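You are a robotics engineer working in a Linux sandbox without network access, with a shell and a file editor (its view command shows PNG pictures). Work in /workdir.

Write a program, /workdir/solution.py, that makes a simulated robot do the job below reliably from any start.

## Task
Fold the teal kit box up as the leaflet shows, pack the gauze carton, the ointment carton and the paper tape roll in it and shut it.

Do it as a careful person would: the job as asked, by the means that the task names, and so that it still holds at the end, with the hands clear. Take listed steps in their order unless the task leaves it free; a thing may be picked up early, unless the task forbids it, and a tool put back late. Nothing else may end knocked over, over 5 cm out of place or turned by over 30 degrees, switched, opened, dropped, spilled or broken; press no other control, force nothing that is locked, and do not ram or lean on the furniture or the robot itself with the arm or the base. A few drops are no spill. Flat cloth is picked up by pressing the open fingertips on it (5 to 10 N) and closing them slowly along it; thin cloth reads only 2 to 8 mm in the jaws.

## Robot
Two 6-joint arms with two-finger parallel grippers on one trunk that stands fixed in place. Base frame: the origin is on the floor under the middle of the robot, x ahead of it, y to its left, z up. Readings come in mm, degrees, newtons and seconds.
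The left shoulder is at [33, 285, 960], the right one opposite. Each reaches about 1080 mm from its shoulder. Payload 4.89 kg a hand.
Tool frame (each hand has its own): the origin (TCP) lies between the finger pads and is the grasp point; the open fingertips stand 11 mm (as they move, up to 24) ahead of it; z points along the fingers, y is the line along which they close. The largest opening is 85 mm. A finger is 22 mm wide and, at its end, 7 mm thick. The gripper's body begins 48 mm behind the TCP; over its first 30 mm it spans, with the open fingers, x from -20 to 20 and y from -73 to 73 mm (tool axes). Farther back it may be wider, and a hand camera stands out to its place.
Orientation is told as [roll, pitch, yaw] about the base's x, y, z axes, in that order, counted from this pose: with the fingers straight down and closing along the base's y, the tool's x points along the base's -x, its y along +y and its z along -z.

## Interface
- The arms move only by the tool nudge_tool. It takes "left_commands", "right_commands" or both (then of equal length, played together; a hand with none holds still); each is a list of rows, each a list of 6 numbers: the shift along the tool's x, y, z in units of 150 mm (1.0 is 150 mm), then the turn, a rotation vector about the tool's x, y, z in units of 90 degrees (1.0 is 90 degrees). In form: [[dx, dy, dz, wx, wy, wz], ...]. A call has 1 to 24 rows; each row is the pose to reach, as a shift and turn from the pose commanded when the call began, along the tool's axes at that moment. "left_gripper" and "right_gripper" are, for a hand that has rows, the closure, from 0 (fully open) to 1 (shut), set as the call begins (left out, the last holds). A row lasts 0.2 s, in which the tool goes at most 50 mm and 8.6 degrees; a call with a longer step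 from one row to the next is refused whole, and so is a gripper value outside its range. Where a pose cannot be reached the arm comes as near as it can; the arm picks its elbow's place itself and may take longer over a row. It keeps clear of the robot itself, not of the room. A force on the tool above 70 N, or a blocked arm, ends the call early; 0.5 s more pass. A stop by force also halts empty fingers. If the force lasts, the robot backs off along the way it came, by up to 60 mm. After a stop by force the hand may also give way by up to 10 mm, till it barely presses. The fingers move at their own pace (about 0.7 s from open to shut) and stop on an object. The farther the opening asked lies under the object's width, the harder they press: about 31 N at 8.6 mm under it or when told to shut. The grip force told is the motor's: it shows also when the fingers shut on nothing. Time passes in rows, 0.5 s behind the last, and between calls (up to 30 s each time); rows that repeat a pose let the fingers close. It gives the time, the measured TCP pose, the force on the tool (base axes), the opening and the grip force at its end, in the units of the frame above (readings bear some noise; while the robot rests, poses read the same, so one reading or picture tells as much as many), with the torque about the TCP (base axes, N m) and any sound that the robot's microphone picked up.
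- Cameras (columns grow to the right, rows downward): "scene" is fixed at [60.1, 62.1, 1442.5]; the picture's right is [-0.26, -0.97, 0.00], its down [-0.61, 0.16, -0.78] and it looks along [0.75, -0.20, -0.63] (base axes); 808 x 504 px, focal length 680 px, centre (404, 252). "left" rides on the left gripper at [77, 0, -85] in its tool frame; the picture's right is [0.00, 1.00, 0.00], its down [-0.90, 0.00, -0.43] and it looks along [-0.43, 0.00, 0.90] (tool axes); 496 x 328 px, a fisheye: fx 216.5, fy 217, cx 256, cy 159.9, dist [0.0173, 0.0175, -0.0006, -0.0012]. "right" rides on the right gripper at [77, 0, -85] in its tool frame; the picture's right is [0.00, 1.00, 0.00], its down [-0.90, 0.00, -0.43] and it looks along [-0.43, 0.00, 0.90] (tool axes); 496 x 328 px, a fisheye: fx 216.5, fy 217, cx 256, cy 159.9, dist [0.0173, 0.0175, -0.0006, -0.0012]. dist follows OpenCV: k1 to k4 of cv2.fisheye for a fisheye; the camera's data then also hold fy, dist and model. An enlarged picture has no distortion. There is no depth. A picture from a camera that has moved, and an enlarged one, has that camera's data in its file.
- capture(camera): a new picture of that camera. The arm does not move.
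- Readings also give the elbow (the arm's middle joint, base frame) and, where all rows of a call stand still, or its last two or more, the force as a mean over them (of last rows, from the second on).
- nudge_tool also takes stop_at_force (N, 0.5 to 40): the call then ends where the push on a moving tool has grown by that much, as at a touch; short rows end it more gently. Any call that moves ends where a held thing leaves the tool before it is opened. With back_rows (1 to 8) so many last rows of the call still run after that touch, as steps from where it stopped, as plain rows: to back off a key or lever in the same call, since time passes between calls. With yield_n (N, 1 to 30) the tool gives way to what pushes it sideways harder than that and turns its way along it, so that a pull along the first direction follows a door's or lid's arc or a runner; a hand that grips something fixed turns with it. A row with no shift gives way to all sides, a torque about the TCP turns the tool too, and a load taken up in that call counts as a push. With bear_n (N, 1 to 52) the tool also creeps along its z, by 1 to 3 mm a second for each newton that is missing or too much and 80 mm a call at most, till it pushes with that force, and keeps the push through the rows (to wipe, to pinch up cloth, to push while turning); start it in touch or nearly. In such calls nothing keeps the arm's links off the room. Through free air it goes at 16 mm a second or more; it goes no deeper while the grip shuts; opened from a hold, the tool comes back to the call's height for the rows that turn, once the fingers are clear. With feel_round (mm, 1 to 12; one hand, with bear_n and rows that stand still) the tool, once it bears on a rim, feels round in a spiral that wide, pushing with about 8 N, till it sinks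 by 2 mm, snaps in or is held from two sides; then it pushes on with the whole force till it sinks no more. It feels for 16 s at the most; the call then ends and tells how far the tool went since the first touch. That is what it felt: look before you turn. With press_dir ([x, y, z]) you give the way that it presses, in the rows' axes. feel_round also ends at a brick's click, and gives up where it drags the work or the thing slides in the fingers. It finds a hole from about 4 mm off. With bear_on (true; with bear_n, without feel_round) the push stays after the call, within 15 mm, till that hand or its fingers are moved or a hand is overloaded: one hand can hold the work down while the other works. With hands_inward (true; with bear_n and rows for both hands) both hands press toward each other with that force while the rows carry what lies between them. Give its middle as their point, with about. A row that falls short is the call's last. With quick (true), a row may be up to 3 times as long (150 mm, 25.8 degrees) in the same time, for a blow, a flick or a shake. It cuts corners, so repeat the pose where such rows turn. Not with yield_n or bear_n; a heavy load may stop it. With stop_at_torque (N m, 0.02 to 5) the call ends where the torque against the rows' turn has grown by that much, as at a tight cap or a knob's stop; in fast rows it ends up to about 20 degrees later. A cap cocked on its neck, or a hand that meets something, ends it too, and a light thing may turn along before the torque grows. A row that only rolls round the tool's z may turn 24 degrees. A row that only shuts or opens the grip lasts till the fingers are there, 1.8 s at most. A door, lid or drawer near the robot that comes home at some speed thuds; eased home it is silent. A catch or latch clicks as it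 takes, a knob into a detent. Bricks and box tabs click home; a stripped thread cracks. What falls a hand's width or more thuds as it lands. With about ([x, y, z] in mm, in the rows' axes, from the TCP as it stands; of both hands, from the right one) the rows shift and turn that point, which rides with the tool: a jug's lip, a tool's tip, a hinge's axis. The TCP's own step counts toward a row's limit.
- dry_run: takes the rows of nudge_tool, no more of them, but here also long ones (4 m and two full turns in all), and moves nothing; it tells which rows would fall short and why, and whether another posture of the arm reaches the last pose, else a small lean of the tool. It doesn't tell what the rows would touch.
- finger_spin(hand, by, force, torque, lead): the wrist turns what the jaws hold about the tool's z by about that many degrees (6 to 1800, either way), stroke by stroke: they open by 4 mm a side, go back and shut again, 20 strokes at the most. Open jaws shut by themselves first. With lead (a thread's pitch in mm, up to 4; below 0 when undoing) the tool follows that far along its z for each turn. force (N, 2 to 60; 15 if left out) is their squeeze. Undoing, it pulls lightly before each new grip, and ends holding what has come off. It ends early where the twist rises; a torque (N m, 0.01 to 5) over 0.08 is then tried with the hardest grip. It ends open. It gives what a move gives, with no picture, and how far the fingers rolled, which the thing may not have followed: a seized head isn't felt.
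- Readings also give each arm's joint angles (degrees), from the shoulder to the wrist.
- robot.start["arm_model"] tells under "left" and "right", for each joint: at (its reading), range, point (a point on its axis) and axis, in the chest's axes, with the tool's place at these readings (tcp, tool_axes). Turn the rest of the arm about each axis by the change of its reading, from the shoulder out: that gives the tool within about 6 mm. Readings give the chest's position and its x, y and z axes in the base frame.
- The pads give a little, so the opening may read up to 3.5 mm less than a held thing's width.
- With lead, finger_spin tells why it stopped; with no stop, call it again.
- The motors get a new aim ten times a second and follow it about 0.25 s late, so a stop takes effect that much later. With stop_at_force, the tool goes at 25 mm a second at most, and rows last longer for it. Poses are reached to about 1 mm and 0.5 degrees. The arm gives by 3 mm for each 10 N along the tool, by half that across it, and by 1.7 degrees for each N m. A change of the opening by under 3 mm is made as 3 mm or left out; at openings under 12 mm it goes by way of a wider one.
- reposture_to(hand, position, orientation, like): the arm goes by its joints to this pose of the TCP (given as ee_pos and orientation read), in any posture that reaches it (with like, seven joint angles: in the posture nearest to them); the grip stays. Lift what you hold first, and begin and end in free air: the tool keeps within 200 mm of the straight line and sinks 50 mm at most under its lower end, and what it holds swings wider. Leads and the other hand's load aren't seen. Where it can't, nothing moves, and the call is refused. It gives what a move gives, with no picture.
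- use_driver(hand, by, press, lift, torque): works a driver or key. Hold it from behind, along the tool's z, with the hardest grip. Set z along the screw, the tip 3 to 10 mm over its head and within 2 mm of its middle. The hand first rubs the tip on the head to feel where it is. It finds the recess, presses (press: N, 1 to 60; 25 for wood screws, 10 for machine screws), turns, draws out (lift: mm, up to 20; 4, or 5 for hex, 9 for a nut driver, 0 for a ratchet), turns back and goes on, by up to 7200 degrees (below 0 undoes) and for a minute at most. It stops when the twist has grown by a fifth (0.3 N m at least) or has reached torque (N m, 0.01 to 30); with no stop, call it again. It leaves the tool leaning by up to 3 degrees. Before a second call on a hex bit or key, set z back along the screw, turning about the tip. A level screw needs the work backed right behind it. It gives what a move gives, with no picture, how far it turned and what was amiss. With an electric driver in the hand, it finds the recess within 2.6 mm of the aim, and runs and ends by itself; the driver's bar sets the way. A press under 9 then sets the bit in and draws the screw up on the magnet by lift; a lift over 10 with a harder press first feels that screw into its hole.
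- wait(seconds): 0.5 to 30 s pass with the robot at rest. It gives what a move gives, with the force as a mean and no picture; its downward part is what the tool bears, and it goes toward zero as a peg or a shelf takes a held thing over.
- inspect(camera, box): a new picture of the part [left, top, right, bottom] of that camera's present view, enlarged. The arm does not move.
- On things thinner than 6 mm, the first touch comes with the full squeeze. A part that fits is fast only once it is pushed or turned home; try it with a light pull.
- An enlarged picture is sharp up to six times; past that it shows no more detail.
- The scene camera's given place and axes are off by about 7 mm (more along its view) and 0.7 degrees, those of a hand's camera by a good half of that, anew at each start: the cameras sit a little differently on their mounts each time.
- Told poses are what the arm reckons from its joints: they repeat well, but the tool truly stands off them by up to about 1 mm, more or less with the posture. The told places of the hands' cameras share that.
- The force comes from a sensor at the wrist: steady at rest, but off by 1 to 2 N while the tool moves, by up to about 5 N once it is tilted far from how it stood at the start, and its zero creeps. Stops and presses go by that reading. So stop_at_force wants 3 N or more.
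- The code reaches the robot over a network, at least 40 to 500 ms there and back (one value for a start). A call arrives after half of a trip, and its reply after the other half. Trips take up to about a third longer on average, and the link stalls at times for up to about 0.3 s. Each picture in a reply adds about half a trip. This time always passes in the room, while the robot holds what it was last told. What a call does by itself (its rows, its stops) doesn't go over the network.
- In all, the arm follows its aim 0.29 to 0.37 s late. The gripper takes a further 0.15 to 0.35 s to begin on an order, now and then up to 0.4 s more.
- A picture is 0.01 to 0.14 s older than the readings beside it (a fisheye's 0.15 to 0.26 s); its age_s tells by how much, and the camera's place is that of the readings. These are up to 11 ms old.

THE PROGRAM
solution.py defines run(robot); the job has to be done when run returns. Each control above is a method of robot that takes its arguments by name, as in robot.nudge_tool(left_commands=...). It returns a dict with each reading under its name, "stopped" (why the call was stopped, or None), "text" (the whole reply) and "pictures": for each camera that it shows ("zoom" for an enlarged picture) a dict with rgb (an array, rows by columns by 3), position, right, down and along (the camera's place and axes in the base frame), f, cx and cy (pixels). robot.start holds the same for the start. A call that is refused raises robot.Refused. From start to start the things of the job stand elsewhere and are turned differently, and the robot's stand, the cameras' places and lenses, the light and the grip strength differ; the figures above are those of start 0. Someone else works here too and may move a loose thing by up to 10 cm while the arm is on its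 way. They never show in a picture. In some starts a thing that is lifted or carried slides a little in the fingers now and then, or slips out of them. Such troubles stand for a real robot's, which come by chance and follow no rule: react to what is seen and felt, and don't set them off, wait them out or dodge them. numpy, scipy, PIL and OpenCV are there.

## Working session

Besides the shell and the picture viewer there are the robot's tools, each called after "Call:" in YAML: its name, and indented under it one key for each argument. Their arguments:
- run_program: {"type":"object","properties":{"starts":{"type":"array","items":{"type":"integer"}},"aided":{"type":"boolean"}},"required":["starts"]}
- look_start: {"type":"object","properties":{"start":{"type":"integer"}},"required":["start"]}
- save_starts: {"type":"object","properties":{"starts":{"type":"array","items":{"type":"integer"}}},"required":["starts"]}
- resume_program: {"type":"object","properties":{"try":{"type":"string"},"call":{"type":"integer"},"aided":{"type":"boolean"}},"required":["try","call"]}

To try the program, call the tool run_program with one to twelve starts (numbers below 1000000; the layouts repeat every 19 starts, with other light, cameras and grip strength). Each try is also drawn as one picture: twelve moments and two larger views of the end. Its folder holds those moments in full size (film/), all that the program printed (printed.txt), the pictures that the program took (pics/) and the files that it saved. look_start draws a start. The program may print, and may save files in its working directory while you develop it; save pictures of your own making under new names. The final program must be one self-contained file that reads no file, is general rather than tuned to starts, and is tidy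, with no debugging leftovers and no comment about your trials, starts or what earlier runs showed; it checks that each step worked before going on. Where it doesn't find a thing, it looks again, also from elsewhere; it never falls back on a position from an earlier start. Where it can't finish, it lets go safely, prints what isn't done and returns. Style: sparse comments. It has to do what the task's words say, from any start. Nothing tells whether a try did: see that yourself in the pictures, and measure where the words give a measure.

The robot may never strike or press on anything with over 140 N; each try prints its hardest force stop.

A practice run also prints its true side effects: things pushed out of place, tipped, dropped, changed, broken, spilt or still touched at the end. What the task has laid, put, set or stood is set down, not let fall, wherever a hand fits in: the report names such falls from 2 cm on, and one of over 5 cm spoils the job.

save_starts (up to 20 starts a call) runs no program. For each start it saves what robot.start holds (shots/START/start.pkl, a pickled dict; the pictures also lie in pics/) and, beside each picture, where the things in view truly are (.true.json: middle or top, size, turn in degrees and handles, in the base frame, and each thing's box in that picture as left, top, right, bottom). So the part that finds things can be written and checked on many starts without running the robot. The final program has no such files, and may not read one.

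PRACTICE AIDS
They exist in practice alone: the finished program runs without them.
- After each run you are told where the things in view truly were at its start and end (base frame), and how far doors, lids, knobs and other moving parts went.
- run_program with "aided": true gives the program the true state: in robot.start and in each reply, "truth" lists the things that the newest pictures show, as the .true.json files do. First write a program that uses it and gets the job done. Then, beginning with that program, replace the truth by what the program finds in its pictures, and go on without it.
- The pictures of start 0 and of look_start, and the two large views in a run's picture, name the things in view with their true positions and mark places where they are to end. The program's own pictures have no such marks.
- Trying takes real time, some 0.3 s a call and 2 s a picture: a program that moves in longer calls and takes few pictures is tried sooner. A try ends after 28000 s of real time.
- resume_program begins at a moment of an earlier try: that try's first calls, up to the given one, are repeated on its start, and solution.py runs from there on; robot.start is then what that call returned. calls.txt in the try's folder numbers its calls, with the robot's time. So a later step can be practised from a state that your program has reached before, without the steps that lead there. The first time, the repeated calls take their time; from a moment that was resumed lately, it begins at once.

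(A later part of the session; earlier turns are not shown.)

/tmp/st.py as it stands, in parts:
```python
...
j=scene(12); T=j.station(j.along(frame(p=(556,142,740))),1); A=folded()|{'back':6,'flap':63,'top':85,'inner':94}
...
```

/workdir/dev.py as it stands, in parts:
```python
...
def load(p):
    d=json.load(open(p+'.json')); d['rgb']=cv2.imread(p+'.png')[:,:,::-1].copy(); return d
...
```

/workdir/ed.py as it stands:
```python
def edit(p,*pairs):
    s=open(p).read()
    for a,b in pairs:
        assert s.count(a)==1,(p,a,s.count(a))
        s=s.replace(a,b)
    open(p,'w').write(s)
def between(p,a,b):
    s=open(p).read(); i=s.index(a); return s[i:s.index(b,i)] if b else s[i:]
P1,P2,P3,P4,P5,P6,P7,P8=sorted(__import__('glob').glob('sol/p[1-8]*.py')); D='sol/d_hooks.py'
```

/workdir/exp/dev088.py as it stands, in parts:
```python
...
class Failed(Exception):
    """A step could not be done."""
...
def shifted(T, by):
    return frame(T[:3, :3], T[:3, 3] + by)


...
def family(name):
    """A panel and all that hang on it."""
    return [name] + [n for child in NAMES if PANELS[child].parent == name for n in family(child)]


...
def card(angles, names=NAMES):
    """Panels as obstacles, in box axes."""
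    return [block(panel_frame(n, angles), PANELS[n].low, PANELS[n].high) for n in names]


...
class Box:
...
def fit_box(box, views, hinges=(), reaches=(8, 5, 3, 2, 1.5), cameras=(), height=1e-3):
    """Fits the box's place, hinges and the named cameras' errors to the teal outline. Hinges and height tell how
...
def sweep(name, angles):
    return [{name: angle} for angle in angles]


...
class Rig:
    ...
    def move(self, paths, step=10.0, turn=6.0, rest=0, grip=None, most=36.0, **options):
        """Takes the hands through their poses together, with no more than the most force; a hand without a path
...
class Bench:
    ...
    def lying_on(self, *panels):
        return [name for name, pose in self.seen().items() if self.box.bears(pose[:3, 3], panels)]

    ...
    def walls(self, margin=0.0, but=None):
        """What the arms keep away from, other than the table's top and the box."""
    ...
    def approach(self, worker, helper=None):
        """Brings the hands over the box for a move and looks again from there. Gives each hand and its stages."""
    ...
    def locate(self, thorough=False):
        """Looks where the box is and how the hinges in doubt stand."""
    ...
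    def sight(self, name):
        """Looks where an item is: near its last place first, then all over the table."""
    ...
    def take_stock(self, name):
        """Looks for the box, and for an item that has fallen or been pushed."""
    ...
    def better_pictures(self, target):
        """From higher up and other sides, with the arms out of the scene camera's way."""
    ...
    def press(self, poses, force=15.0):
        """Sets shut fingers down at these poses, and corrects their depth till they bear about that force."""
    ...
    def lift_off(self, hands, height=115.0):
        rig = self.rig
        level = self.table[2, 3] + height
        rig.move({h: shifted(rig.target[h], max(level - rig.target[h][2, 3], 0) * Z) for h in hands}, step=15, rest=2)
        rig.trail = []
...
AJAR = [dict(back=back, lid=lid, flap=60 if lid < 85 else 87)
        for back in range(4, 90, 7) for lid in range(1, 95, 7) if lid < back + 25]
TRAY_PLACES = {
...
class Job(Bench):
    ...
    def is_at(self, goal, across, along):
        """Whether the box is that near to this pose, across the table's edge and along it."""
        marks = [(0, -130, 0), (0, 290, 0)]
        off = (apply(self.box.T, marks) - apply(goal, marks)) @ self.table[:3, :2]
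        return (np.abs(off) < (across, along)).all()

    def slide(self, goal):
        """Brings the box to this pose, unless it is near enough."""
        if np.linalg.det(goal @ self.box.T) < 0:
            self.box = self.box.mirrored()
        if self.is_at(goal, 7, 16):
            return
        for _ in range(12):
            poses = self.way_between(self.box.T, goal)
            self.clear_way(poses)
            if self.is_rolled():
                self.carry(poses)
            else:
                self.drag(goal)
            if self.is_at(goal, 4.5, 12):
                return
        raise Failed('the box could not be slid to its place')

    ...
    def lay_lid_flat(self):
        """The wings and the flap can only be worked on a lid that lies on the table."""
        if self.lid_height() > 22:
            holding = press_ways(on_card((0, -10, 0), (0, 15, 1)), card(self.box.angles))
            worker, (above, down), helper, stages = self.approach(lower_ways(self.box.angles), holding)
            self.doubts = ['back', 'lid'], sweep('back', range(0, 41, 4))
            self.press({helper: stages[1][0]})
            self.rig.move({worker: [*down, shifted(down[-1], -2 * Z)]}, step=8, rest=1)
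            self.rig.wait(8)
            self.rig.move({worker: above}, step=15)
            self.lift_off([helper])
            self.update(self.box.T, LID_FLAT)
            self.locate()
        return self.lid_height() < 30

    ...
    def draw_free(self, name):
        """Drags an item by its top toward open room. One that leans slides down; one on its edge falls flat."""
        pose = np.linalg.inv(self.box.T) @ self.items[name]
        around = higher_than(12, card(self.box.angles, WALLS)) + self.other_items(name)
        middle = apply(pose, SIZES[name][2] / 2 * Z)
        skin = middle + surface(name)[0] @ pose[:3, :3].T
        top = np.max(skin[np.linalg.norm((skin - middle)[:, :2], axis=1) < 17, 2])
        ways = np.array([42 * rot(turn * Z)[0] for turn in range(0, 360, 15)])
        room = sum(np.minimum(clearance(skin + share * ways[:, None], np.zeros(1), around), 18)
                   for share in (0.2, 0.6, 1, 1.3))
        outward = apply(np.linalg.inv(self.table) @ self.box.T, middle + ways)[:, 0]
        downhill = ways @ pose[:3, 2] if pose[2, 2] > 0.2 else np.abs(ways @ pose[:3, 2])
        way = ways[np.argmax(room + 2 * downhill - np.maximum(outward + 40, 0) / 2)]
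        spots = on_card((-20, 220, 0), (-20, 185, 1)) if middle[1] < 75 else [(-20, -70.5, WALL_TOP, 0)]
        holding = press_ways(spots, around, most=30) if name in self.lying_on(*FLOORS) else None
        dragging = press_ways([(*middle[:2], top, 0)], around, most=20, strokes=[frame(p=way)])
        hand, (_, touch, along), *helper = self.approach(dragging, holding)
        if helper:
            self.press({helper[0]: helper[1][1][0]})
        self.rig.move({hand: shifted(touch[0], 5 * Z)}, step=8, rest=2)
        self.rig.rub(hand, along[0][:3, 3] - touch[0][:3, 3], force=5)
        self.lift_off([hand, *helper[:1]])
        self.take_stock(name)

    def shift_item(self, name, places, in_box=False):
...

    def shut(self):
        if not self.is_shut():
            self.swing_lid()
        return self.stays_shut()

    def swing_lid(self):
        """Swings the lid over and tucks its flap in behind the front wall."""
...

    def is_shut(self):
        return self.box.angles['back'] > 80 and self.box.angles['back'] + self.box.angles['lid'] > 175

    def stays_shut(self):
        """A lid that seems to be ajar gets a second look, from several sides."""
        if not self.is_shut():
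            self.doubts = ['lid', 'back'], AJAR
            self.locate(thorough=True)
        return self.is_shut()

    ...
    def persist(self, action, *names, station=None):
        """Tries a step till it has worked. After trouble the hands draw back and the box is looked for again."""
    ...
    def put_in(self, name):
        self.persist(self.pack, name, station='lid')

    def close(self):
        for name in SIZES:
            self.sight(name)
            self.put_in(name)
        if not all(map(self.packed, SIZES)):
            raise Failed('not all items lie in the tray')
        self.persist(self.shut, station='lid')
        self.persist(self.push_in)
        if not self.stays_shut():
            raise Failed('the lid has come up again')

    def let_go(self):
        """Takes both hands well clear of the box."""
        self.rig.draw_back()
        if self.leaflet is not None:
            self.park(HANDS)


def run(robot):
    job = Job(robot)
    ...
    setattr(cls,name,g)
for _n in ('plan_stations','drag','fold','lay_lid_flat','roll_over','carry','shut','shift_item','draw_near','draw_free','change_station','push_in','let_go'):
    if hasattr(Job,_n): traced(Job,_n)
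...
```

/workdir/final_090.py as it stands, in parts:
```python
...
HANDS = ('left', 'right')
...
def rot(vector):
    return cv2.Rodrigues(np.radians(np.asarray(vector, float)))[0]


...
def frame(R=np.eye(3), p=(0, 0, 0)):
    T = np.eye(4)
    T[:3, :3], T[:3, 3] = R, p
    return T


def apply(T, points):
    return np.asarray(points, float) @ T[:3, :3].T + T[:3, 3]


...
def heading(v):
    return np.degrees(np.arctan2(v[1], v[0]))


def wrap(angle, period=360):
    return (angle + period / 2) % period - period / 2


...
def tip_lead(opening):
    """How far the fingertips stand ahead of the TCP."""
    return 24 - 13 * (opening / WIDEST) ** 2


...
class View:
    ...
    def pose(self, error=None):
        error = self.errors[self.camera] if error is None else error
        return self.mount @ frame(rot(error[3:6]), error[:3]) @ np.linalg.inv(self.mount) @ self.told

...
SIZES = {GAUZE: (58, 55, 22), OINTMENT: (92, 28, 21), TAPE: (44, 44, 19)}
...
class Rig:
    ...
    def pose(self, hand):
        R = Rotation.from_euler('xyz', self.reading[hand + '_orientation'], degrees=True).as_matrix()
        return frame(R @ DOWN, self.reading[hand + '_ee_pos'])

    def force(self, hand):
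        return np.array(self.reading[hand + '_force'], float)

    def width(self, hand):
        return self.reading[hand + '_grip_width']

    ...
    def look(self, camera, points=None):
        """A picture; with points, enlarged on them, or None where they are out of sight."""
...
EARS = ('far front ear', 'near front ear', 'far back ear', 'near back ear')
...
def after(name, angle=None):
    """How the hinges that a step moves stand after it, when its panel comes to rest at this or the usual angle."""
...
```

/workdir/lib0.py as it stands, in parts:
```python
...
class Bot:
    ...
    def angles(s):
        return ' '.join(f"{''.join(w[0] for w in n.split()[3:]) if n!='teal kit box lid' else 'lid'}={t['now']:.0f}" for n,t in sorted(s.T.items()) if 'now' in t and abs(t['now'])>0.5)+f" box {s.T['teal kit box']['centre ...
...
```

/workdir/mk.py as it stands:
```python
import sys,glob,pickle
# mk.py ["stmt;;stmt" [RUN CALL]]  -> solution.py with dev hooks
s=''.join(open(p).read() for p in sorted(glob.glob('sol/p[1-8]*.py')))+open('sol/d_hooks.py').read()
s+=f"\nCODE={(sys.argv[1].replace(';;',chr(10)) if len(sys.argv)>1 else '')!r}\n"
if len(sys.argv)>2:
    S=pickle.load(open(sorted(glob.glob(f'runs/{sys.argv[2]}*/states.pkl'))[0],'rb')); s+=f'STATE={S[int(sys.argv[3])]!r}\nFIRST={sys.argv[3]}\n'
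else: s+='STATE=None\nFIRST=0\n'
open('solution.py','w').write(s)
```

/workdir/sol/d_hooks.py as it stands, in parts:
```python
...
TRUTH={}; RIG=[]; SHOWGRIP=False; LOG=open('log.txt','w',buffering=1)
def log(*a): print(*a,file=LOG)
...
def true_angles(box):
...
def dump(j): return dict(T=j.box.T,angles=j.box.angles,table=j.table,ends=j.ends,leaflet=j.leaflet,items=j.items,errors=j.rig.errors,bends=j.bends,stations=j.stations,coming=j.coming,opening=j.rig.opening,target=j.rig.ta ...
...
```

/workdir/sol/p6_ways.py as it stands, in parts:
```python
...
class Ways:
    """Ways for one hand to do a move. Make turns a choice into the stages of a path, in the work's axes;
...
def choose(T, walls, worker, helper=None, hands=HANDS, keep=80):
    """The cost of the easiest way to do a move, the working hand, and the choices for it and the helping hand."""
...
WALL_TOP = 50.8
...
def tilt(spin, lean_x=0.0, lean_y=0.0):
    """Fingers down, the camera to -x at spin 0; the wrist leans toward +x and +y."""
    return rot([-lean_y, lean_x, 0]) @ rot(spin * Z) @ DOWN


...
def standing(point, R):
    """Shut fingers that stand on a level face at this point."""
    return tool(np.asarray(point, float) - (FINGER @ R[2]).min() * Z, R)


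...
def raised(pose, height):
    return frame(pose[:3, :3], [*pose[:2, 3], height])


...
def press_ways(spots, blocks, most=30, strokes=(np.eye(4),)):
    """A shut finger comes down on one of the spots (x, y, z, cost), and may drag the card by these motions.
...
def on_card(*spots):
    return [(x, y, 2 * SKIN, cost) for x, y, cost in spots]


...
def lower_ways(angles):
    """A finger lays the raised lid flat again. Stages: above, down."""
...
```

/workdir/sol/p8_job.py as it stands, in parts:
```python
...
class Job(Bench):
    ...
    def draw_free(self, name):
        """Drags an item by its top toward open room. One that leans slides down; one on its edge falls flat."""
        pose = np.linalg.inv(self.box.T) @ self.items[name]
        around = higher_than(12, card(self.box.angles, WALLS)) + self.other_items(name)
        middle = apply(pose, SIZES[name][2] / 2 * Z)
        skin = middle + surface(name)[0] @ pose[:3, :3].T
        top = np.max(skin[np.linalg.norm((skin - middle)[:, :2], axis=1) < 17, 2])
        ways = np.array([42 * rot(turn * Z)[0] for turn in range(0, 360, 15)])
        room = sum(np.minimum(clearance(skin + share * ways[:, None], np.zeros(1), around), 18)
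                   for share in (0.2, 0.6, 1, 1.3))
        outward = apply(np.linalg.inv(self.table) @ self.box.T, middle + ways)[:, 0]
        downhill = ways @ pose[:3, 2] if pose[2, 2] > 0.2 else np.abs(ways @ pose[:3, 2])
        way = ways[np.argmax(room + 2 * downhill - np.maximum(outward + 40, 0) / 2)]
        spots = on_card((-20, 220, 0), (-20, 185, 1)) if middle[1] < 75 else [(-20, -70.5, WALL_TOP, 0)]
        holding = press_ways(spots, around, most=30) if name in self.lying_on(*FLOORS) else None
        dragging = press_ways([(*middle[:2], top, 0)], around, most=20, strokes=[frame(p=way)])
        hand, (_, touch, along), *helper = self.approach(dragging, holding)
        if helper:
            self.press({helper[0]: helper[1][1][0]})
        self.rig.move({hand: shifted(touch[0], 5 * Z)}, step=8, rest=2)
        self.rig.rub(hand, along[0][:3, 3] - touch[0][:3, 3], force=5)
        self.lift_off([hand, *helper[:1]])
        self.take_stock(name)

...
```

```bash
cd /workdir && cat runs/098*/log.txt | tail -8; cat > t_s151.py <<'E'
import pickle,glob,os,copy,numpy as np
exec(open('final_090.py').read())
S=pickle.load(open(glob.glob('runs/098*/states.pkl')[0],'rb')); s=S[max(S)]
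def st(x,y,yaw,ang,items):
    d=copy.deepcopy(s); T=frame(rot(yaw*Z),(x,y,s['T'][2][3])); d['T']=T.tolist()
    d['angles']={'front':90,'top':83,'inner':97,'near side':90,'far side':90,**dict.fromkeys(EARS,90),'near wing':96,'far wing':100,'flap':66,'back':6,'lid':0}|ang
    d['items']={n:(T@frame(rot(a*Z),(p,q,2.8))).tolist() for n,(p,q,a) in zip(SIZES,items)}
    d['opening']={'left':0.0,'right':85.0}; return d
I=[(-30,-19,90),(7,48,180),(32,-18,0)]
os.makedirs('exp/s151',exist_ok=True)
pickle.dump({590:st(551,140,-89,{},I),605:st(551,140,-89,after('lid'),I)},open('exp/s151/states.pkl','wb'))
E
python t_s151.py; cat >> sol/d_hooks.py <<'E'
def truth(j,tag=''):
    for c in ('scene','left'): j.rig.look(c)
    b=TRUTH['teal kit box']; L=np.linalg.inv(frame(rot(b['yaw']*Z),b['centre'])); A=true_angles(j.box); B=np.linalg.inv(j.box.T)
    log(' T',j.rig.robot.n,tag,'box',apply(B,b['centre']).round(),round(wrap(b['yaw']+90-heading(j.box.T[:3,1]))),'t',b.get('tilt'),*[f'{k}{A.get(k,-99):.0f}' for k in ('back','lid','flap')],*[f"{n[0]}{apply(L,TRUTH[n]['centre'])[:2].round().astype(int).tolist()}".replace(' ','') for n in SIZES if n in TRUTH],*[f"{h[0]}{apply(B@j.rig.pose(h),(0,0,tip_lead(j.rig.width(h)))).round().astype(int).tolist()}F{(j.rig.force(h)@j.box.T[:3,:3]).round().astype(int).tolist()}".replace(' ','') for h in HANDS])
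def traced_moves(j,split=False):
    mv=j.rig.move
    def g(paths,*a,**k):
        P={h:np.reshape(p,(-1,4,4)) for h,p in paths.items()}; n=max([len(p) for p in P.values()]+[1])
        if k.get('step',10)>20: return mv(paths,*a,**k)
        try:
            if split and 1<n<=split:
                for i in range(n-1): mv({h:p[min(i,len(p)-1)] for h,p in P.items()},*a,**k); truth(j,'.')
                return mv({h:p[-1] for h,p in P.items()},*a,**k)
            return mv(paths,*a,**k)
        finally: truth(j)
    j.rig.move=g
E
python mk.py "V=j.better_pictures(apply(j.box.T,40*Y));;j.box=fit_box(j.box,V,reaches=(8,5,3,2),cameras=j.rig.errors)[0];;traced_moves(j);;j.swing_lid()" ../exp/s151 590
```

```text
   plan l[0,0,3,0,0,0]
#38 plan_stations
room: edge [671.9  96.7 739.3] 0.0 ends [-486.  506.] leaflet [-347.   -2.    0.] box [-161.   38.    0.] {'g': [-78.0, 271.0], 'o': [-192.0, 315.0], 'p': [-140.0, -351.0]}
 38 gauze box 181,-168,0,-18 t0 err [1.8 1.9] 0 z751 t0
 38 ointm box 100,-259,0,54 t0 err [0.3 2.5] 0 z750 t0
 38 paper box -162,355,0,-62 t0 err [-2.2  0.4] -6 z749 t0
stations fs:-144 ns:-144 ffe:-144 nfe:-144 fbe:-144 nbe:-144 front:-144 top:-144 inner:-144 back:-144 fw:-320 nw:-122 flap:-122 lid:-122 d -1.0
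# 38 end {'front': 0, 'top': 0, 'inner': 0, 'back': 0, 'lid': 0, 'flap': 0, 'ns': 0, 'nfe': 0, 'nbe': 0, 'nw': 0, 'fs': 0, 'ffe': 0, 'fbe': 0, 'fw': 0}
```

Call:
resume_program:
  try: "091_start151"
  call: 590
  aided: true

```text
start 151: the program ran to its end; ended at 1405 s after 58 calls; force stops 0; side effects: none; picture: runs/099_start151/film.png
truly, at the start (base frame, mm): teal kit box middle [711.0, 257.0, 741.0], turned 118.0 degrees; gauze carton middle [941.0, 173.0, 751.0], turned 136.0 degrees; teal kit box inside top [710.0, 256.0, 743.0], turned 118.0 degrees; ointment carton middle [986.0, 287.0, 750.0], turned -116.0 degrees; paper tape roll middle [323.0, 236.0, 749.0], turned 96.0 degrees; teal kit box left lid wing middle [588.0, 74.0, 741.0], turned to 0.0 degrees (shut 90.0, open 0.0); teal kit box left back ear middle [678.0, 109.0, 741.0], turned to 0.0 degrees (shut 90.0, open 0.0); teal kit box lid middle [542.0, 168.0, 741.0], turned to -0.0 degrees (shut 90.0, open 0.0); teal kit box lid flap middle [463.0, 127.0, 741.0], turned to 0.0 degrees (shut 90.0, open 0.0); teal kit box left side middle [765.0, 155.0, 741.0], turned to 0.0 degrees (shut 90.0, open 0.0); leaflet middle [665.0, 534.0, 873.0], turned -3.0 degrees; teal kit box back wall middle [624.0, 212.0, 741.0], turned to -0.0 degrees (shut 90.0, open 0.0); teal kit box right lid wing middle [490.0, 260.0, 741.0], turned to 0.0 degrees (shut 90.0, open 0.0); teal kit box right back ear middle [571.0, 314.0, 741.0], turned to 0.0 degrees (shut 90.0, open 0.0); teal kit box right side middle [658.0, 360.0, 741.0], turned to 0.0 degrees (shut 90.0, open 0.0); teal kit box left front ear middle [853.0, 201.0, 741.0], turned to -0.0 degrees (shut 90.0, open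 0.0)
truly, at the end (base frame, mm): teal kit box middle [547.0, 138.0, 741.0], turned -93.0 degrees; teal kit box wall top middle [476.0, 141.0, 790.0], turned to 83.8 degrees (shut 90.0, open 0.0); teal kit box right lid wing middle [547.0, 53.0, 774.0], turned to 95.5 degrees (shut 90.0, open 0.0); teal kit box right back ear middle [615.0, 70.0, 765.0], turned to 90.4 degrees (shut 90.0, open 0.0); teal kit box right side middle [543.0, 47.0, 766.0], turned to 90.3 degrees (shut 90.0, open 0.0); teal kit box lid middle [554.0, 138.0, 792.0], turned to 90.9 degrees (shut 90.0, open 0.0); teal kit box lid flap middle [485.0, 141.0, 774.0], turned to 88.5 degrees (shut 90.0, open 0.0); teal kit box front wall middle [473.0, 142.0, 766.0], turned to 89.4 degrees (shut 90.0, open 0.0); teal kit box inner wall middle [480.0, 141.0, 767.0], turned to 95.2 degrees (shut 90.0, open 0.0); teal kit box back wall middle [622.0, 135.0, 766.0], turned to 87.3 degrees (shut 90.0, open 0.0); teal kit box left side middle [552.0, 229.0, 766.0], turned to 90.5 degrees (shut 90.0, open 0.0)
truly, parts that move: teal kit box left lid wing turns from 90 (shut) to 0 (open) degrees: 0 at the start, 0 to 167.1 on the way, 99.9 at the end; teal kit box left back ear turns from 90 (shut) to 0 (open) degrees: 0 at the start, -50.4 to 152.5 on the way, 90 at the end; teal kit box lid turns from 90 (shut) to 0 (open) degrees: -0 at the start, -2.6 to 90.9 on the way, 90.9 at the end; teal kit box lid flap turns from 90 (shut) to 0 (open) degrees: 0 at the start, 0 to 113.6 on the way, 88.5 at the end; teal kit box left side turns from 90 (shut) to 0 (open) degrees: 0 at the start, 0 to 152.2 on the way, 90.5 at the end; teal kit box back wall turns from 90 (shut) to 0 (open) degrees: -0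 at the start, -0.8 to 90.6 on the way, 87.3 at the end; teal kit box right lid wing turns from 90 (shut) to 0 (open) degrees: 0 at the start, -0.5 to 159.9 on the way, 95.5 at the end; teal kit box right back ear turns from 90 (shut) to 0 (open) degrees: 0 at the start, -45.9 to 154.2 on the way, 90.4 at the end
```

```bash
cd /workdir && cat runs/099*/log.txt
```

```text
   plan r[180,60,0] l[0,90,0]
 614 see -45,-123,0.6 err [-1.9  1.3] -0.4 0.74/520 sd0.2
 T 617  box [1. 2. 2.] 0 t 0 back6 lid-0 flap67 g[-30,-19] o[7,48] p[32,-18] l[0,-74,63]F[0,0,1] r[134,246,110]F[-2,1,0]
 T 620  box [1. 2. 2.] 0 t 0 back6 lid-0 flap67 g[-30,-19] o[7,48] p[32,-18] l[0,-73,51]F[-3,0,13] r[134,246,110]F[-2,2,0]
 T 623  box [1. 2. 2.] 0 t 0 back6 lid-0 flap67 g[-30,-19] o[7,48] p[32,-18] l[0,-73,51]F[-3,0,14] r[134,244,-43]F[-2,1,0]
 T 626  box [1. 2. 2.] 0 t 0 back6 lid-0 flap67 g[-30,-19] o[7,48] p[32,-18] l[0,-73,51]F[-3,0,14] r[74,245,-42]F[-2,1,0]
 T 630  box [1. 2. 3.] 0 t 1 back91 lid20 flap67 g[-30,-20] o[8,48] p[33,-18] l[0,-73,51]F[-2,-1,14] r[70,91,91]F[-2,4,0]
 T 633  box [3. 3. 2.] -2 t 0 back90 lid60 flap67 g[-31,-21] o[7,47] p[32,-18] l[0,-72,51]F[-1,-1,6] r[70,52,63]F[-3,2,2]
 T 636  box [4. 2. 2.] -2 t 0 back90 lid76 flap100 g[-31,-20] o[7,48] p[31,-17] l[1,-73,51]F[0,-1,14] r[70,43,58]F[-2,3,2]
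 T 639  box [ 3. -0.  2.] -3 t 0 back90 lid77 flap97 g[-30,-20] o[7,48] p[33,-17] l[0,-120,106]F[0,0,0] r[70,43,57]F[-2,1,1]
 T 642  box [ 3. -2.  4.] -4 t 1 back90 lid91 flap90 g[-30,-20] o[7,48] p[33,-16] l[0,-120,106]F[0,0,0] r[70,37,49]F[-2,2,1]
 T 645  box [ 3. -2.  2.] -4 t 0 back87 lid91 flap88 g[-30,-20] o[6,48] p[33,-17] l[0,-120,106]F[0,0,0] r[70,37,118]F[-2,0,-1]
 648 see -42,-127,-2.8 err [-1.9  0.8] 0.2 0.84/419 sd0.2 back=83(87) lid=94(91)
# 648 end {'front': 89, 'top': 84, 'inner': 95, 'back': 87, 'lid': 91, 'flap': 88, 'ns': 90, 'nfe': 90, 'nbe': 90, 'nw': 96, 'fs': 90, 'ffe': 90, 'fbe': 90, 'fw': 100}
```

```bash
cd /workdir && PYTHONPATH=. python - <<'E'
from ed import *
edit(P8,
('''        """Brings the box to this pose, unless it is near enough."""''',
 '''        """Brings the box to this pose, unless it is near enough or its lid leaves no wall to take it by."""'''),
('''        if self.is_at(goal, 7, 16):
            return
''','''        if self.is_at(goal, 7, 16) or self.lid_turn() > 130:
            return
'''),
('if lid < back + 25]','if lid < back + 45]'),
('''            holding = press_ways(on_card((0, -10, 0), (0, 15, 1)), card(self.box.angles))
''','''            spots = [(-10, -70.5, WALL_TOP, 0)] if self.lying_on('base') else on_card((0, -10, 0), (0, 15, 1))
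            holding = press_ways(spots, card(self.box.angles))
'''),
('''            self.doubts = ['back', 'lid'], sweep('back', range(0, 41, 4))
''','''            self.doubts = ['back', 'lid'], AJAR if self.box.angles['lid'] > 10 else sweep('back', range(0, 41, 4))
'''),
('''    def shut(self):
        if not self.is_shut():
            self.swing_lid()
        return self.stays_shut()
''','''    def tuck(self):
        if not self.is_tucked():
            self.swing_lid()
        return self.is_tucked()
'''),
('''    def is_shut(self):
        return self.box.angles['back'] > 80 and self.box.angles['back'] + self.box.angles['lid'] > 175
''','''    def open_lid(self):
        """Draws the lid back by its rear edge till the flap comes free, and lays it down."""
        if self.is_tucked():
            self.stroke(press_ways([(-10, 64, WALL_TOP, 0)], [], most=20, strokes=[frame(p=35 * Y)]))
            self.doubts = ['lid', 'back'], AJAR
            self.locate(thorough=True)
        if not self.is_tucked():
            self.lay_lid_flat()
        return self.lid_turn() < 45

    def lid_turn(self):
        return self.box.angles['back'] + self.box.angles['lid']

    def is_tucked(self):
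        return self.lid_turn() > 163

    def is_shut(self):
        return self.box.angles['back'] > 80 and self.lid_turn() > 175
'''),
('''        dragging = press_ways([(*middle[:2], top, 0)], around, most=20, strokes=[frame(p=way)])
        hand, (_, touch, along), *helper''','''        self.stroke(press_ways([(*middle[:2], top, 0)], around, most=20, strokes=[frame(p=way)]), holding)
        self.take_stock(name)

    def stroke(self, dragging, holding=None):
        """A fingertip draws something along by its top, while the other hand may hold the box down."""
        hand, (_, touch, along), *helper'''),
('''        self.lift_off([hand, *helper[:1]])
        self.take_stock(name)
''','''        self.lift_off([hand, *helper[:1]])
'''),
(between(P8,'    def close(self):','    def let_go'),'''    def close(self):
        """A lid that does not go home is opened again, and the items are put right."""
        for attempt in range(3):
            if attempt:
                print('The lid has not gone home and is opened again.')
                self.persist(self.open_lid)
            for name in SIZES:
                self.sight(name)
                self.put_in(name)
            if not all(map(self.packed, SIZES)):
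                raise Failed('not all items lie in the tray')
            self.persist(self.tuck, station='lid')
            if self.stays_shut():
                break
        self.persist(self.push_in)
        if not self.stays_shut():
            raise Failed('the lid does not stay shut')

'''))
edit(D,("'carry','shut',","'carry','tuck','open_lid',"))
E
python mk.py "V=j.better_pictures(apply(j.box.T,40*Y));;j.box=fit_box(j.box,V,dict(back=5,lid=5),reaches=(12,8,5,3,2),cameras=j.rig.errors)[0];;j.doubts=['lid','back'],AJAR;;j.locate(True);;truth(j);;_r=j.rig.rub;;j.rig.rub=lambda *a,**k:(_r(*a,**k),truth(j,'rub'));;traced_moves(j,8);;log(j.open_lid())" ../exp/s151 605
```

```text
(no output)
```

Call:
resume_program:
  try: "091_start151"
  call: 605
  aided: true

```text
start 151: the program ran to its end; ended at 1481 s after 59 calls; force stops 0; side effects: none; picture: runs/100_start151/film.png
truly, at the start (base frame, mm): teal kit box middle [711.0, 257.0, 741.0], turned 118.0 degrees; gauze carton middle [941.0, 173.0, 751.0], turned 136.0 degrees; teal kit box inside top [710.0, 256.0, 743.0], turned 118.0 degrees; ointment carton middle [986.0, 287.0, 750.0], turned -116.0 degrees; paper tape roll middle [323.0, 236.0, 749.0], turned 96.0 degrees; teal kit box left lid wing middle [588.0, 74.0, 741.0], turned to 0.0 degrees (shut 90.0, open 0.0); teal kit box left back ear middle [678.0, 109.0, 741.0], turned to 0.0 degrees (shut 90.0, open 0.0); teal kit box lid middle [542.0, 168.0, 741.0], turned to -0.0 degrees (shut 90.0, open 0.0); teal kit box lid flap middle [463.0, 127.0, 741.0], turned to 0.0 degrees (shut 90.0, open 0.0); teal kit box left side middle [765.0, 155.0, 741.0], turned to 0.0 degrees (shut 90.0, open 0.0); leaflet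 middle [665.0, 534.0, 873.0], turned -3.0 degrees; teal kit box back wall middle [624.0, 212.0, 741.0], turned to -0.0 degrees (shut 90.0, open 0.0); teal kit box right lid wing middle [490.0, 260.0, 741.0], turned to 0.0 degrees (shut 90.0, open 0.0); teal kit box right back ear middle [571.0, 314.0, 741.0], turned to 0.0 degrees (shut 90.0, open 0.0); teal kit box right side middle [658.0, 360.0, 741.0], turned to 0.0 degrees (shut 90.0, open 0.0); teal kit box left front ear middle [853.0, 201.0, 741.0], turned to -0.0 degrees (shut 90.0, open 0.0)
truly, at the end (base frame, mm): teal kit box middle [582.0, 135.0, 741.0], turned -97.0 degrees; paper tape roll middle [537.0, 123.0, 752.0], turned 108.0 degrees; teal kit box wall top middle [511.0, 144.0, 790.0], turned to 84.0 degrees (shut 90.0, open 0.0); teal kit box lid flap middle [520.0, 143.0, 782.0], turned to 90.4 degrees (shut 90.0, open 0.0)
truly, parts that move: teal kit box left lid wing turns from 90 (shut) to 0 (open) degrees: 0 at the start, 0 to 99.9 on the way, 99.7 at the end; teal kit box left back ear turns from 90 (shut) to 0 (open) degrees: 0 at the start, 0 to 89.4 on the way, 89.4 at the end; teal kit box lid turns from 90 (shut) to 0 (open) degrees: -0 at the start, -0 to 87.9 on the way, 87.9 at the end; teal kit box lid flap turns from 90 (shut) to 0 (open) degrees: 0 at the start, 0 to 101.9 on the way, 90.4 at the end; teal kit box left side turns from 90 (shut) to 0 (open) degrees: 0 at the start, 0 to 90.5 on the way, 90.5 at the end; teal kit box back wall turns from 90 (shut) to 0 (open) degrees: -0 at the start, -0 to 90.5 on the way, 87 at the end; teal kit box right lid wing turns from 90 (shut) to 0 (open) degrees: 0 at the start, 0 to 95.5 on the way, 95.3 at the end; teal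 kit box right back ear turns from 90 (shut) to 0 (open) degrees: 0 at the start, 0 to 91 on the way, 89.8 at the end
```

```bash
cd /workdir && cp final_090.py solution.py; cat runs/100*/log.txt
```

```text
 637 see1 -43,-124,-6.0 err [-0.8  1.8] 0.0 0.86/864 sd0.3 back=87(87) lid=88(88)
 T 639  box [2. 1. 2.] 0 t 0 back87 lid88 flap90 g[-32,-20] o[7,48] p[17,-43] l[-190,-161,403]F[0,0,0] r[557,-77,417]F[-1,0,1]
#639 open_lid
   plan l[-10,64,51,0,0,0]
 643 see -43,-124,-6.0 err [-1.5  1.6] 0.1 0.82/403 sd0.2
 T 646  box [1. 2. 2.] 0 t 0 back87 lid88 flap90 g[-32,-20] o[7,48] p[17,-43] l[-10,64,56]F[0,0,1] r[557,-75,417]F[-1,0,0]
 T 649 rub box [ 1. 35.  2.] -1 t 0 back87 lid88 flap90 g[-31,-54] o[7,15] p[17,-43] l[-10,99,52]F[-1,-3,5] r[557,-75,417]F[0,-1,1]
 T 652  box [ 1. 35.  2.] -1 t 0 back87 lid88 flap90 g[-31,-54] o[7,15] p[17,-43] l[-10,99,89]F[0,0,1] r[557,-75,417]F[0,0,0]
 664 see1 -39,-91,-6.6 err [-0.9  1. ] 0.4 0.96/770 sd0.2 back=88(87) lid=86(88)
False
# 664 end {'front': 89, 'top': 84, 'inner': 95, 'back': 87, 'lid': 88, 'flap': 90, 'ns': 90, 'nfe': 90, 'nbe': 90, 'nw': 95, 'fs': 90, 'ffe': 90, 'fbe': 89, 'fw': 100}
```

```bash
cd /workdir; ls -ld --time-style=full-iso runs/09[1-9]_start151 runs/100* | awk '{print $7,$9}' | cut -c1-8,19-; ls -l --time-style=full-iso runs/100*/ | awk '{print $7,$9}' | cut -c1-8,19- ; ls -l --time-style=full-iso sol/p8_job.py t_s151.py| awk '{print $7,$9}'
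PYTHONPATH=. python - <<'E'
from ed import *
edit(P8,
('''            self.stroke(press_ways([(-10, 64, WALL_TOP, 0)], [], most=20, strokes=[frame(p=35 * Y)]))
''','''            rising = [b for lid in (60, 75, 90) for b in card(self.box.angles | {'lid': lid}, family('lid'))]
            holding = press_ways([(-10, -76, WALL_TOP, 0)], rising)
            self.stroke(press_ways([(-10, 79, WALL_TOP, 0)], [], most=20, strokes=[frame(p=35 * Y)]), holding, force=10)
'''),
('strokes=[frame(p=way)]), holding)','strokes=[frame(p=way)]), holding, force=5)'),
('def stroke(self, dragging, holding=None):','def stroke(self, dragging, holding, force):'),
('touch[0][:3, 3], force=5)','touch[0][:3, 3], force)'))
E
cat > t_ol.py <<'E'
import pickle,glob,time
exec(''.join(open(p).read() for p in sorted(glob.glob('sol/p[1-8]*.py'))))
d=pickle.load(open('exp/s151/states.pkl','rb'))[605]
j=Job.__new__(Job); j.box=Box(np.array(d['T']),d['angles']|dict(back=87,lid=88)); j.table=np.array(d['table']); j.ends=d['ends']; j.leaflet=np.array(d['leaflet']); j.items={k:np.array(v) for k,v in d['items'].items()}
rising = [b for lid in (60, 75, 90) for b in card(j.box.angles | {'lid': lid}, family('lid'))]
h=press_ways([(-10, -76, WALL_TOP, 0)], rising); w=press_ways([(-10, 79, WALL_TOP, 0)], [], most=20, strokes=[frame(p=35 * Y)])
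print(len(h.choices),len(w.choices),choose(j.box.T,j.walls(),w,h))
for b,l in ((30,50),(45,55),(55,60),(60,70),(20,20)):
    A=j.box.angles|dict(back=b,lid=l,flap=65)
    print(b,l,choose(j.box.T,j.walls(),lower_ways(A),press_ways([(-10, -70.5, WALL_TOP, 0)],card(A))))
E
OMP_NUM_THREADS=1 python t_ol.py | sed 's/np.float64//g'
```

```text
01:08:52 runs/091_start151
01:38:19 runs/092_start151
01:40:07 runs/093_start151
01:41:37 runs/094_start151
01:42:35 runs/095_start151
01:43:50 runs/096_start151
01:45:01 runs/097_start151
01:49:11 runs/098_start151
02:12:31 runs/099_start151
02:43:49 runs/100_start151
 
00:00:00 calls.txt
02:43:49 film
00:00:00 film.png
02:43:21 log.txt
02:43:15 pics
02:41:08 printed.txt
02:41:07 solution.py
02:43:21 states.pkl
02:42:04 v624.pkl
02:42:27 v637.pkl
02:42:42 v643.pkl
02:43:15 v664.pkl
02:40:55.866311105 sol/p8_job.py
01:50:24.665109022 t_s151.py
16 156 ((3.7794688829082475), 'left', (-10, 79, 50.8, 0, (0.0), (0.0)), (-10, -76, 50.8, 0, (0.0), (-30.0)))
30 50 ((0.8817236719466812), 'right', (210, np.int64(15), np.int64(0)), (-10, -70.5, 50.8, 0, (0.0), (0.0)))
45 55 ((1.5167950157074128), 'right', (30, np.int64(0), np.int64(0)), (-10, -70.5, 50.8, 30, (0.0), (-30.0)))
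55 60 ((3.267130478040165), 'right', (210, np.int64(30), np.int64(0)), (-10, -70.5, 50.8, 60, (-30.0), (0.0)))
60 70 ((7.671983488550553), 'right', (240, np.int64(30), np.int64(0)), (-10, -70.5, 50.8, 60, (-30.0), (0.0)))
20 20 ((0.022734156319359343), 'right', (0, np.int64(0), np.int64(0)), (-10, -70.5, 50.8, 0, (0.0), (0.0)))
```

```bash
cd /workdir && python mk.py "V=j.better_pictures(apply(j.box.T,40*Y));;j.box=fit_box(j.box,V,dict(back=5,lid=5),reaches=(12,8,5,3,2),cameras=j.rig.errors)[0];;j.doubts=['lid','back'],AJAR;;j.locate(True);;truth(j);;_r=j.rig.rub;;j.rig.rub=lambda *a,**k:(_r(*a,**k),truth(j,'rub'));;traced_moves(j,9);;log(j.open_lid())" ../exp/s151 605
```

```text
(no output)
```

Call:
resume_program:
  try: "091_start151"
  call: 605
  aided: true

```text
start 151: the program ran to its end; ended at 1507 s after 85 calls; force stops 0; side effects: none; picture: runs/101_start151/film.png
truly, at the start (base frame, mm): teal kit box middle [711.0, 257.0, 741.0], turned 118.0 degrees; gauze carton middle [941.0, 173.0, 751.0], turned 136.0 degrees; teal kit box inside top [710.0, 256.0, 743.0], turned 118.0 degrees; ointment carton middle [986.0, 287.0, 750.0], turned -116.0 degrees; paper tape roll middle [323.0, 236.0, 749.0], turned 96.0 degrees; teal kit box left lid wing middle [588.0, 74.0, 741.0], turned to 0.0 degrees (shut 90.0, open 0.0); teal kit box left back ear middle [678.0, 109.0, 741.0], turned to 0.0 degrees (shut 90.0, open 0.0); teal kit box lid middle [542.0, 168.0, 741.0], turned to -0.0 degrees (shut 90.0, open 0.0); teal kit box lid flap middle [463.0, 127.0, 741.0], turned to 0.0 degrees (shut 90.0, open 0.0); teal kit box left side middle [765.0, 155.0, 741.0], turned to 0.0 degrees (shut 90.0, open 0.0); leaflet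 middle [665.0, 534.0, 873.0], turned -3.0 degrees; teal kit box back wall middle [624.0, 212.0, 741.0], turned to -0.0 degrees (shut 90.0, open 0.0); teal kit box right lid wing middle [490.0, 260.0, 741.0], turned to 0.0 degrees (shut 90.0, open 0.0); teal kit box right back ear middle [571.0, 314.0, 741.0], turned to 0.0 degrees (shut 90.0, open 0.0); teal kit box right side middle [658.0, 360.0, 741.0], turned to 0.0 degrees (shut 90.0, open 0.0); teal kit box left front ear middle [853.0, 201.0, 741.0], turned to -0.0 degrees (shut 90.0, open 0.0)
truly, at the end (base frame, mm): teal kit box middle [553.0, 138.0, 741.0], turned -96.0 degrees; paper tape roll middle [508.0, 125.0, 752.0], turned 109.0 degrees; teal kit box left front ear middle [489.0, 207.0, 765.0], turned to 89.6 degrees (shut 90.0, open 0.0); teal kit box wall top middle [482.0, 146.0, 790.0], turned to 84.0 degrees (shut 90.0, open 0.0); teal kit box left lid wing middle [565.0, 221.0, 781.0], turned to 99.6 degrees (shut 90.0, open 0.0); teal kit box lid flap middle [491.0, 145.0, 788.0], turned to 91.4 degrees (shut 90.0, open 0.0); teal kit box left side middle [563.0, 229.0, 766.0], turned to 90.5 degrees (shut 90.0, open 0.0)
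truly, parts that move: teal kit box left lid wing turns from 90 (shut) to 0 (open) degrees: 0 at the start, 0 to 99.9 on the way, 99.6 at the end; teal kit box left back ear turns from 90 (shut) to 0 (open) degrees: 0 at the start, 0 to 89.4 on the way, 89.4 at the end; teal kit box lid turns from 90 (shut) to 0 (open) degrees: -0 at the start, -0 to 87.8 on the way, 85.6 at the end; teal kit box lid flap turns from 90 (shut) to 0 (open) degrees: 0 at the start, 0 to 101.9 on the way, 91.4 at the end; teal kit box left side turns from 90 (shut) to 0 (open) degrees: 0 at the start, 0 to 90.5 on the way, 90.5 at the end; teal kit box back wall turns from 90 (shut) to 0 (open) degrees: -0 at the start, -0 to 90.5 on the way, 86.7 at the end; teal kit box right lid wing turns from 90 (shut) to 0 (open) degrees: 0 at the start, 0 to 95.5 on the way, 95.3 at the end; teal kit box right back ear turns from 90 (shut) to 0 (open) degrees: 0 at the start, 0 to 91 on the way, 89.8 at the end
```

```bash
cd /workdir && cp final_090.py solution.py; cat runs/101*/log.txt
```

```text
 637 see1 -43,-124,-5.9 err [-0.7  2.1] 0.1 0.86/865 sd0.3 back=87(87) lid=88(88)
 T 639  box [2. 1. 2.] 0 t 0 back87 lid88 flap90 g[-32,-20] o[7,48] p[17,-43] l[-190,-161,404]F[0,0,0] r[558,-76,416]F[0,0,0]
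#639 open_lid
   plan l[-10,79,51,0,0,0] r[-10,-76,51,0,0,-30]
 T 642  box [2. 1. 2.] 0 t 0 back87 lid88 flap90 g[-32,-20] o[7,48] p[17,-43] l[-190,-161,404]F[0,0,0] r[557,-77,403]F[0,0,0]
 647 see -43,-124,-6.0 err [-1.1  1.4] 0.0 0.71/289 sd0.2
 T 650  box [1. 1. 2.] 0 t 0 back87 lid88 flap90 g[-32,-20] o[7,48] p[17,-43] l[-11,80,91]F[0,0,0] r[-10,-76,67]F[0,-1,2]
 T 653  box [1. 1. 2.] 0 t 0 back87 lid88 flap90 g[-32,-20] o[7,48] p[17,-43] l[-11,80,91]F[0,0,0] r[-10,-76,50]F[-1,-1,2]
 T 656  box [1. 4. 2.] 0 t 0 back87 lid88 flap91 g[-32,-23] o[7,45] p[17,-45] l[-11,80,91]F[-1,0,0] r[-10,-76,46]F[-1,-2,2]
 T 659  box [1. 5. 2.] 0 t 0 back87 lid88 flap91 g[-32,-24] o[7,44] p[17,-46] l[-11,80,91]F[0,0,0] r[-10,-76,43]F[-1,-1,2]
 T 662  box [1. 5. 2.] 0 t 0 back87 lid88 flap91 g[-32,-24] o[7,44] p[17,-46] l[-11,80,91]F[0,0,0] r[-10,-76,40]F[-1,-1,4]
 T 665  box [1. 5. 2.] 0 t 0 back87 lid88 flap91 g[-32,-24] o[7,44] p[17,-46] l[-11,79,91]F[-1,0,0] r[-10,-76,40]F[1,-2,10]
 T 668  box [1. 5. 2.] 0 t 0 back87 lid87 flap91 g[-32,-24] o[7,44] p[17,-46] l[-10,79,91]F[0,0,0] r[-11,-76,40]F[2,-3,14]
 T 671  box [1. 5. 2.] 0 t 0 back87 lid87 flap91 g[-32,-24] o[7,44] p[17,-46] l[-10,79,56]F[0,0,1] r[-11,-76,40]F[2,-3,15]
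 T 674 rub box [1. 5. 2.] 0 t 0 back87 lid86 flap91 g[-32,-24] o[7,44] p[17,-46] l[-10,114,18]F[0,0,1] r[-10,-76,39]F[1,-3,14]
 T 677  box [1. 5. 2.] 0 t 0 back87 lid86 flap91 g[-32,-24] o[7,44] p[17,-46] l[-10,114,91]F[0,0,0] r[-10,-76,95]F[0,-1,2]
 690 see1 -42,-120,-6.2 err [-1.2  0.8] -0.2 0.97/705 sd0.2 back=87(87) lid=85(86)
False
# 690 end {'front': 89, 'top': 84, 'inner': 95, 'back': 87, 'lid': 86, 'flap': 91, 'ns': 90, 'nbe': 90, 'nw': 95, 'fs': 90, 'ffe': 90, 'fbe': 89, 'fw': 100}
```

```bash
cd /workdir && cat > exp/open1.txt <<'E'
V=j.better_pictures(apply(j.box.T,40*Y))
j.box=fit_box(j.box,V,dict(back=5,lid=5),reaches=(12,8,5,3,2),cameras=j.rig.errors)[0]
rig=j.rig
def mkh(spin,lx):
    P=standing((-10,-78,WALL_TOP-2),tilt(spin,lx,-10)); return [raised(P,115)],[P]
def mkw(spin,lx,ly):
    way=[standing((-10,70+49*np.cos(np.radians(a)),2+49*np.sin(np.radians(a))),tilt(spin,lx,ly)) for a in (87,80,72,64,56,48,40)]
    return [raised(way[0],115)],way
H=Ways(mkh,[(s,l,abs(l)/10) for s in (90,270) for l in (-20,0,20)]); W=Ways(mkw,[(s,l,0,abs(l)/10) for s in (90,270) for l in (-20,0,20)])
w,(ab,way),h,(hab,hold)=j.approach(W,H)
j.press({h:hold[0]}); truth(j,'held')
d=j.press({w:way[0]},10)[w]; truth(j,'on')
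for P in way[1:]:
    rig.move({w:shifted(P,-d*Z)},step=4,rest=2); truth(j)
    d+=np.clip(0.3*(8-rig.force(w)[2]),-3,3)
j.lift_off([w]); truth(j,'off'); j.lift_off([h]); truth(j,'off')
E
python mk.py "$(cat exp/open1.txt)" ../exp/s151 605
```

```text
(no output)
```

Call:
resume_program:
  try: "091_start151"
  call: 605
  aided: true

```text
start 151: the program ran to its end; ended at 1438 s after 60 calls; force stops 0; side effects: none; picture: runs/102_start151/film.png
truly, at the start (base frame, mm): teal kit box middle [711.0, 257.0, 741.0], turned 118.0 degrees; gauze carton middle [941.0, 173.0, 751.0], turned 136.0 degrees; teal kit box inside top [710.0, 256.0, 743.0], turned 118.0 degrees; ointment carton middle [986.0, 287.0, 750.0], turned -116.0 degrees; paper tape roll middle [323.0, 236.0, 749.0], turned 96.0 degrees; teal kit box left lid wing middle [588.0, 74.0, 741.0], turned to 0.0 degrees (shut 90.0, open 0.0); teal kit box left back ear middle [678.0, 109.0, 741.0], turned to 0.0 degrees (shut 90.0, open 0.0); teal kit box lid middle [542.0, 168.0, 741.0], turned to -0.0 degrees (shut 90.0, open 0.0); teal kit box lid flap middle [463.0, 127.0, 741.0], turned to 0.0 degrees (shut 90.0, open 0.0); teal kit box left side middle [765.0, 155.0, 741.0], turned to 0.0 degrees (shut 90.0, open 0.0); leaflet middle [665.0, 534.0, 873.0], turned -3.0 degrees; teal kit box back wall middle [624.0, 212.0, 741.0], turned to -0.0 degrees (shut 90.0, open 0.0); teal kit box right lid wing middle [490.0, 260.0, 741.0], turned to 0.0 degrees (shut 90.0, open 0.0); teal kit box right back ear middle [571.0, 314.0, 741.0], turned to 0.0 degrees (shut 90.0, open 0.0); teal kit box right side middle [658.0, 360.0, 741.0], turned to 0.0 degrees (shut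 90.0, open 0.0); teal kit box left front ear middle [853.0, 201.0, 741.0], turned to -0.0 degrees (shut 90.0, open 0.0)
truly, at the end (base frame, mm): teal kit box middle [550.0, 138.0, 741.0], turned -96.0 degrees; teal kit box wall top middle [479.0, 146.0, 790.0], turned to 84.1 degrees (shut 90.0, open 0.0); teal kit box lid flap middle [488.0, 145.0, 784.0], turned to 90.6 degrees (shut 90.0, open 0.0); teal kit box front wall middle [476.0, 146.0, 766.0], turned to 89.4 degrees (shut 90.0, open 0.0); teal kit box inner wall middle [483.0, 146.0, 767.0], turned to 95.1 degrees (shut 90.0, open 0.0); teal kit box back wall middle [625.0, 130.0, 766.0], turned to 86.9 degrees (shut 90.0, open 0.0); teal kit box left back ear middle [627.0, 195.0, 765.0], turned to 89.4 degrees (shut 90.0, open 0.0); teal kit box lid middle [557.0, 138.0, 796.0], turned to 87.4 degrees (shut 90.0, open 0.0); teal kit box left lid wing middle [562.0, 222.0, 779.0], turned to 99.4 degrees (shut 90.0, open 0.0); teal kit box left side middle [559.0, 229.0, 766.0], turned to 90.5 degrees (shut 90.0, open 0.0); teal kit box right lid wing middle [543.0, 53.0, 779.0], turned to 95.0 degrees (shut 90.0, open 0.0); teal kit box right side middle [540.0, 48.0, 766.0], turned to 90.3 degrees (shut 90.0, open 0.0); leaflet middle [665.0, 534.0, 873.0], turned -3.0 degrees
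truly, parts that move: teal kit box left lid wing turns from 90 (shut) to 0 (open) degrees: 0 at the start, 0 to 99.9 on the way, 99.4 at the end; teal kit box left back ear turns from 90 (shut) to 0 (open) degrees: 0 at the start, 0 to 89.4 on the way, 89.4 at the end; teal kit box lid turns from 90 (shut) to 0 (open) degrees: -0 at the start, -0 to 87.9 on the way, 87.4 at the end; teal kit box lid flap turns from 90 (shut) to 0 (open) degrees: 0 at the start, 0 to 101.9 on the way, 90.6 at the end; teal kit box left side turns from 90 (shut) to 0 (open) degrees: 0 at the start, 0 to 90.5 on the way, 90.5 at the end; teal kit box back wall turns from 90 (shut) to 0 (open) degrees: -0 at the start, -0 to 90.5 on the way, 86.9 at the end; teal kit box right lid wing turns from 90 (shut) to 0 (open) degrees: 0 at the start, 0 to 95.5 on the way, 95 at the end; teal kit box right back ear turns from 90 (shut) to 0 (open) degrees: 0 at the start, 0 to 91 on the way, 89.8 at the end
```

```bash
cd /workdir && cp final_090.py solution.py; cat runs/102*/log.txt | sed 's/g\[[^]]*\] o\[[^]]*\] //'
```

```text
   plan r[270,0,0] l[90,-20]
 632 see -43,-124,-5.9 err [-1.5  1.5] 0.2 0.82/342 sd0.2
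 T 637 held box [1. 2. 2.] 0 t 0 back87 lid88 flap91 p[17,-43] l[-10,-77,51]F[0,-2,15] r[-11,73,91]F[0,0,0]
 T 641 on box [1. 2. 2.] 0 t 0 back87 lid88 flap90 p[17,-43] l[-10,-77,51]F[0,-1,14] r[-10,72,52]F[1,-2,10]
 T 644  box [1. 2. 2.] 0 t 0 back87 lid88 flap90 p[17,-43] l[-10,-77,51]F[0,-1,14] r[-11,77,52]F[0,-4,10]
 T 647  box [1. 2. 2.] 0 t 0 back87 lid88 flap90 p[17,-43] l[-10,-77,51]F[0,-2,14] r[-12,83,52]F[0,-5,11]
 T 650  box [1. 2. 2.] 0 t 0 back87 lid88 flap90 p[17,-43] l[-10,-77,51]F[0,-1,14] r[-12,90,50]F[0,-3,9]
 T 653  box [1. 3. 2.] 0 t 0 back87 lid88 flap91 p[17,-43] l[-10,-77,51]F[0,-2,14] r[-10,97,41]F[0,0,1]
 T 656  box [1. 3. 2.] 0 t 0 back87 lid87 flap91 p[17,-43] l[-10,-77,51]F[0,-2,14] r[-10,102,35]F[1,0,0]
 T 659  box [1. 3. 2.] 0 t 0 back87 lid87 flap91 p[17,-43] l[-10,-77,51]F[0,-2,14] r[-10,107,28]F[0,-1,1]
 T 662 off box [1. 3. 2.] 0 t 0 back87 lid87 flap91 p[17,-43] l[-10,-77,51]F[0,-2,14] r[-11,107,91]F[0,0,0]
 T 665 off box [1. 3. 2.] 0 t 0 back87 lid87 flap91 p[17,-43] l[-10,-77,93]F[0,0,1] r[-11,107,90]F[0,0,0]
# 665 end {'front': 89, 'top': 84, 'inner': 95, 'back': 87, 'lid': 87, 'flap': 91, 'ns': 90, 'nbe': 90, 'nw': 95, 'fs': 90, 'fbe': 89, 'fw': 99}
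```

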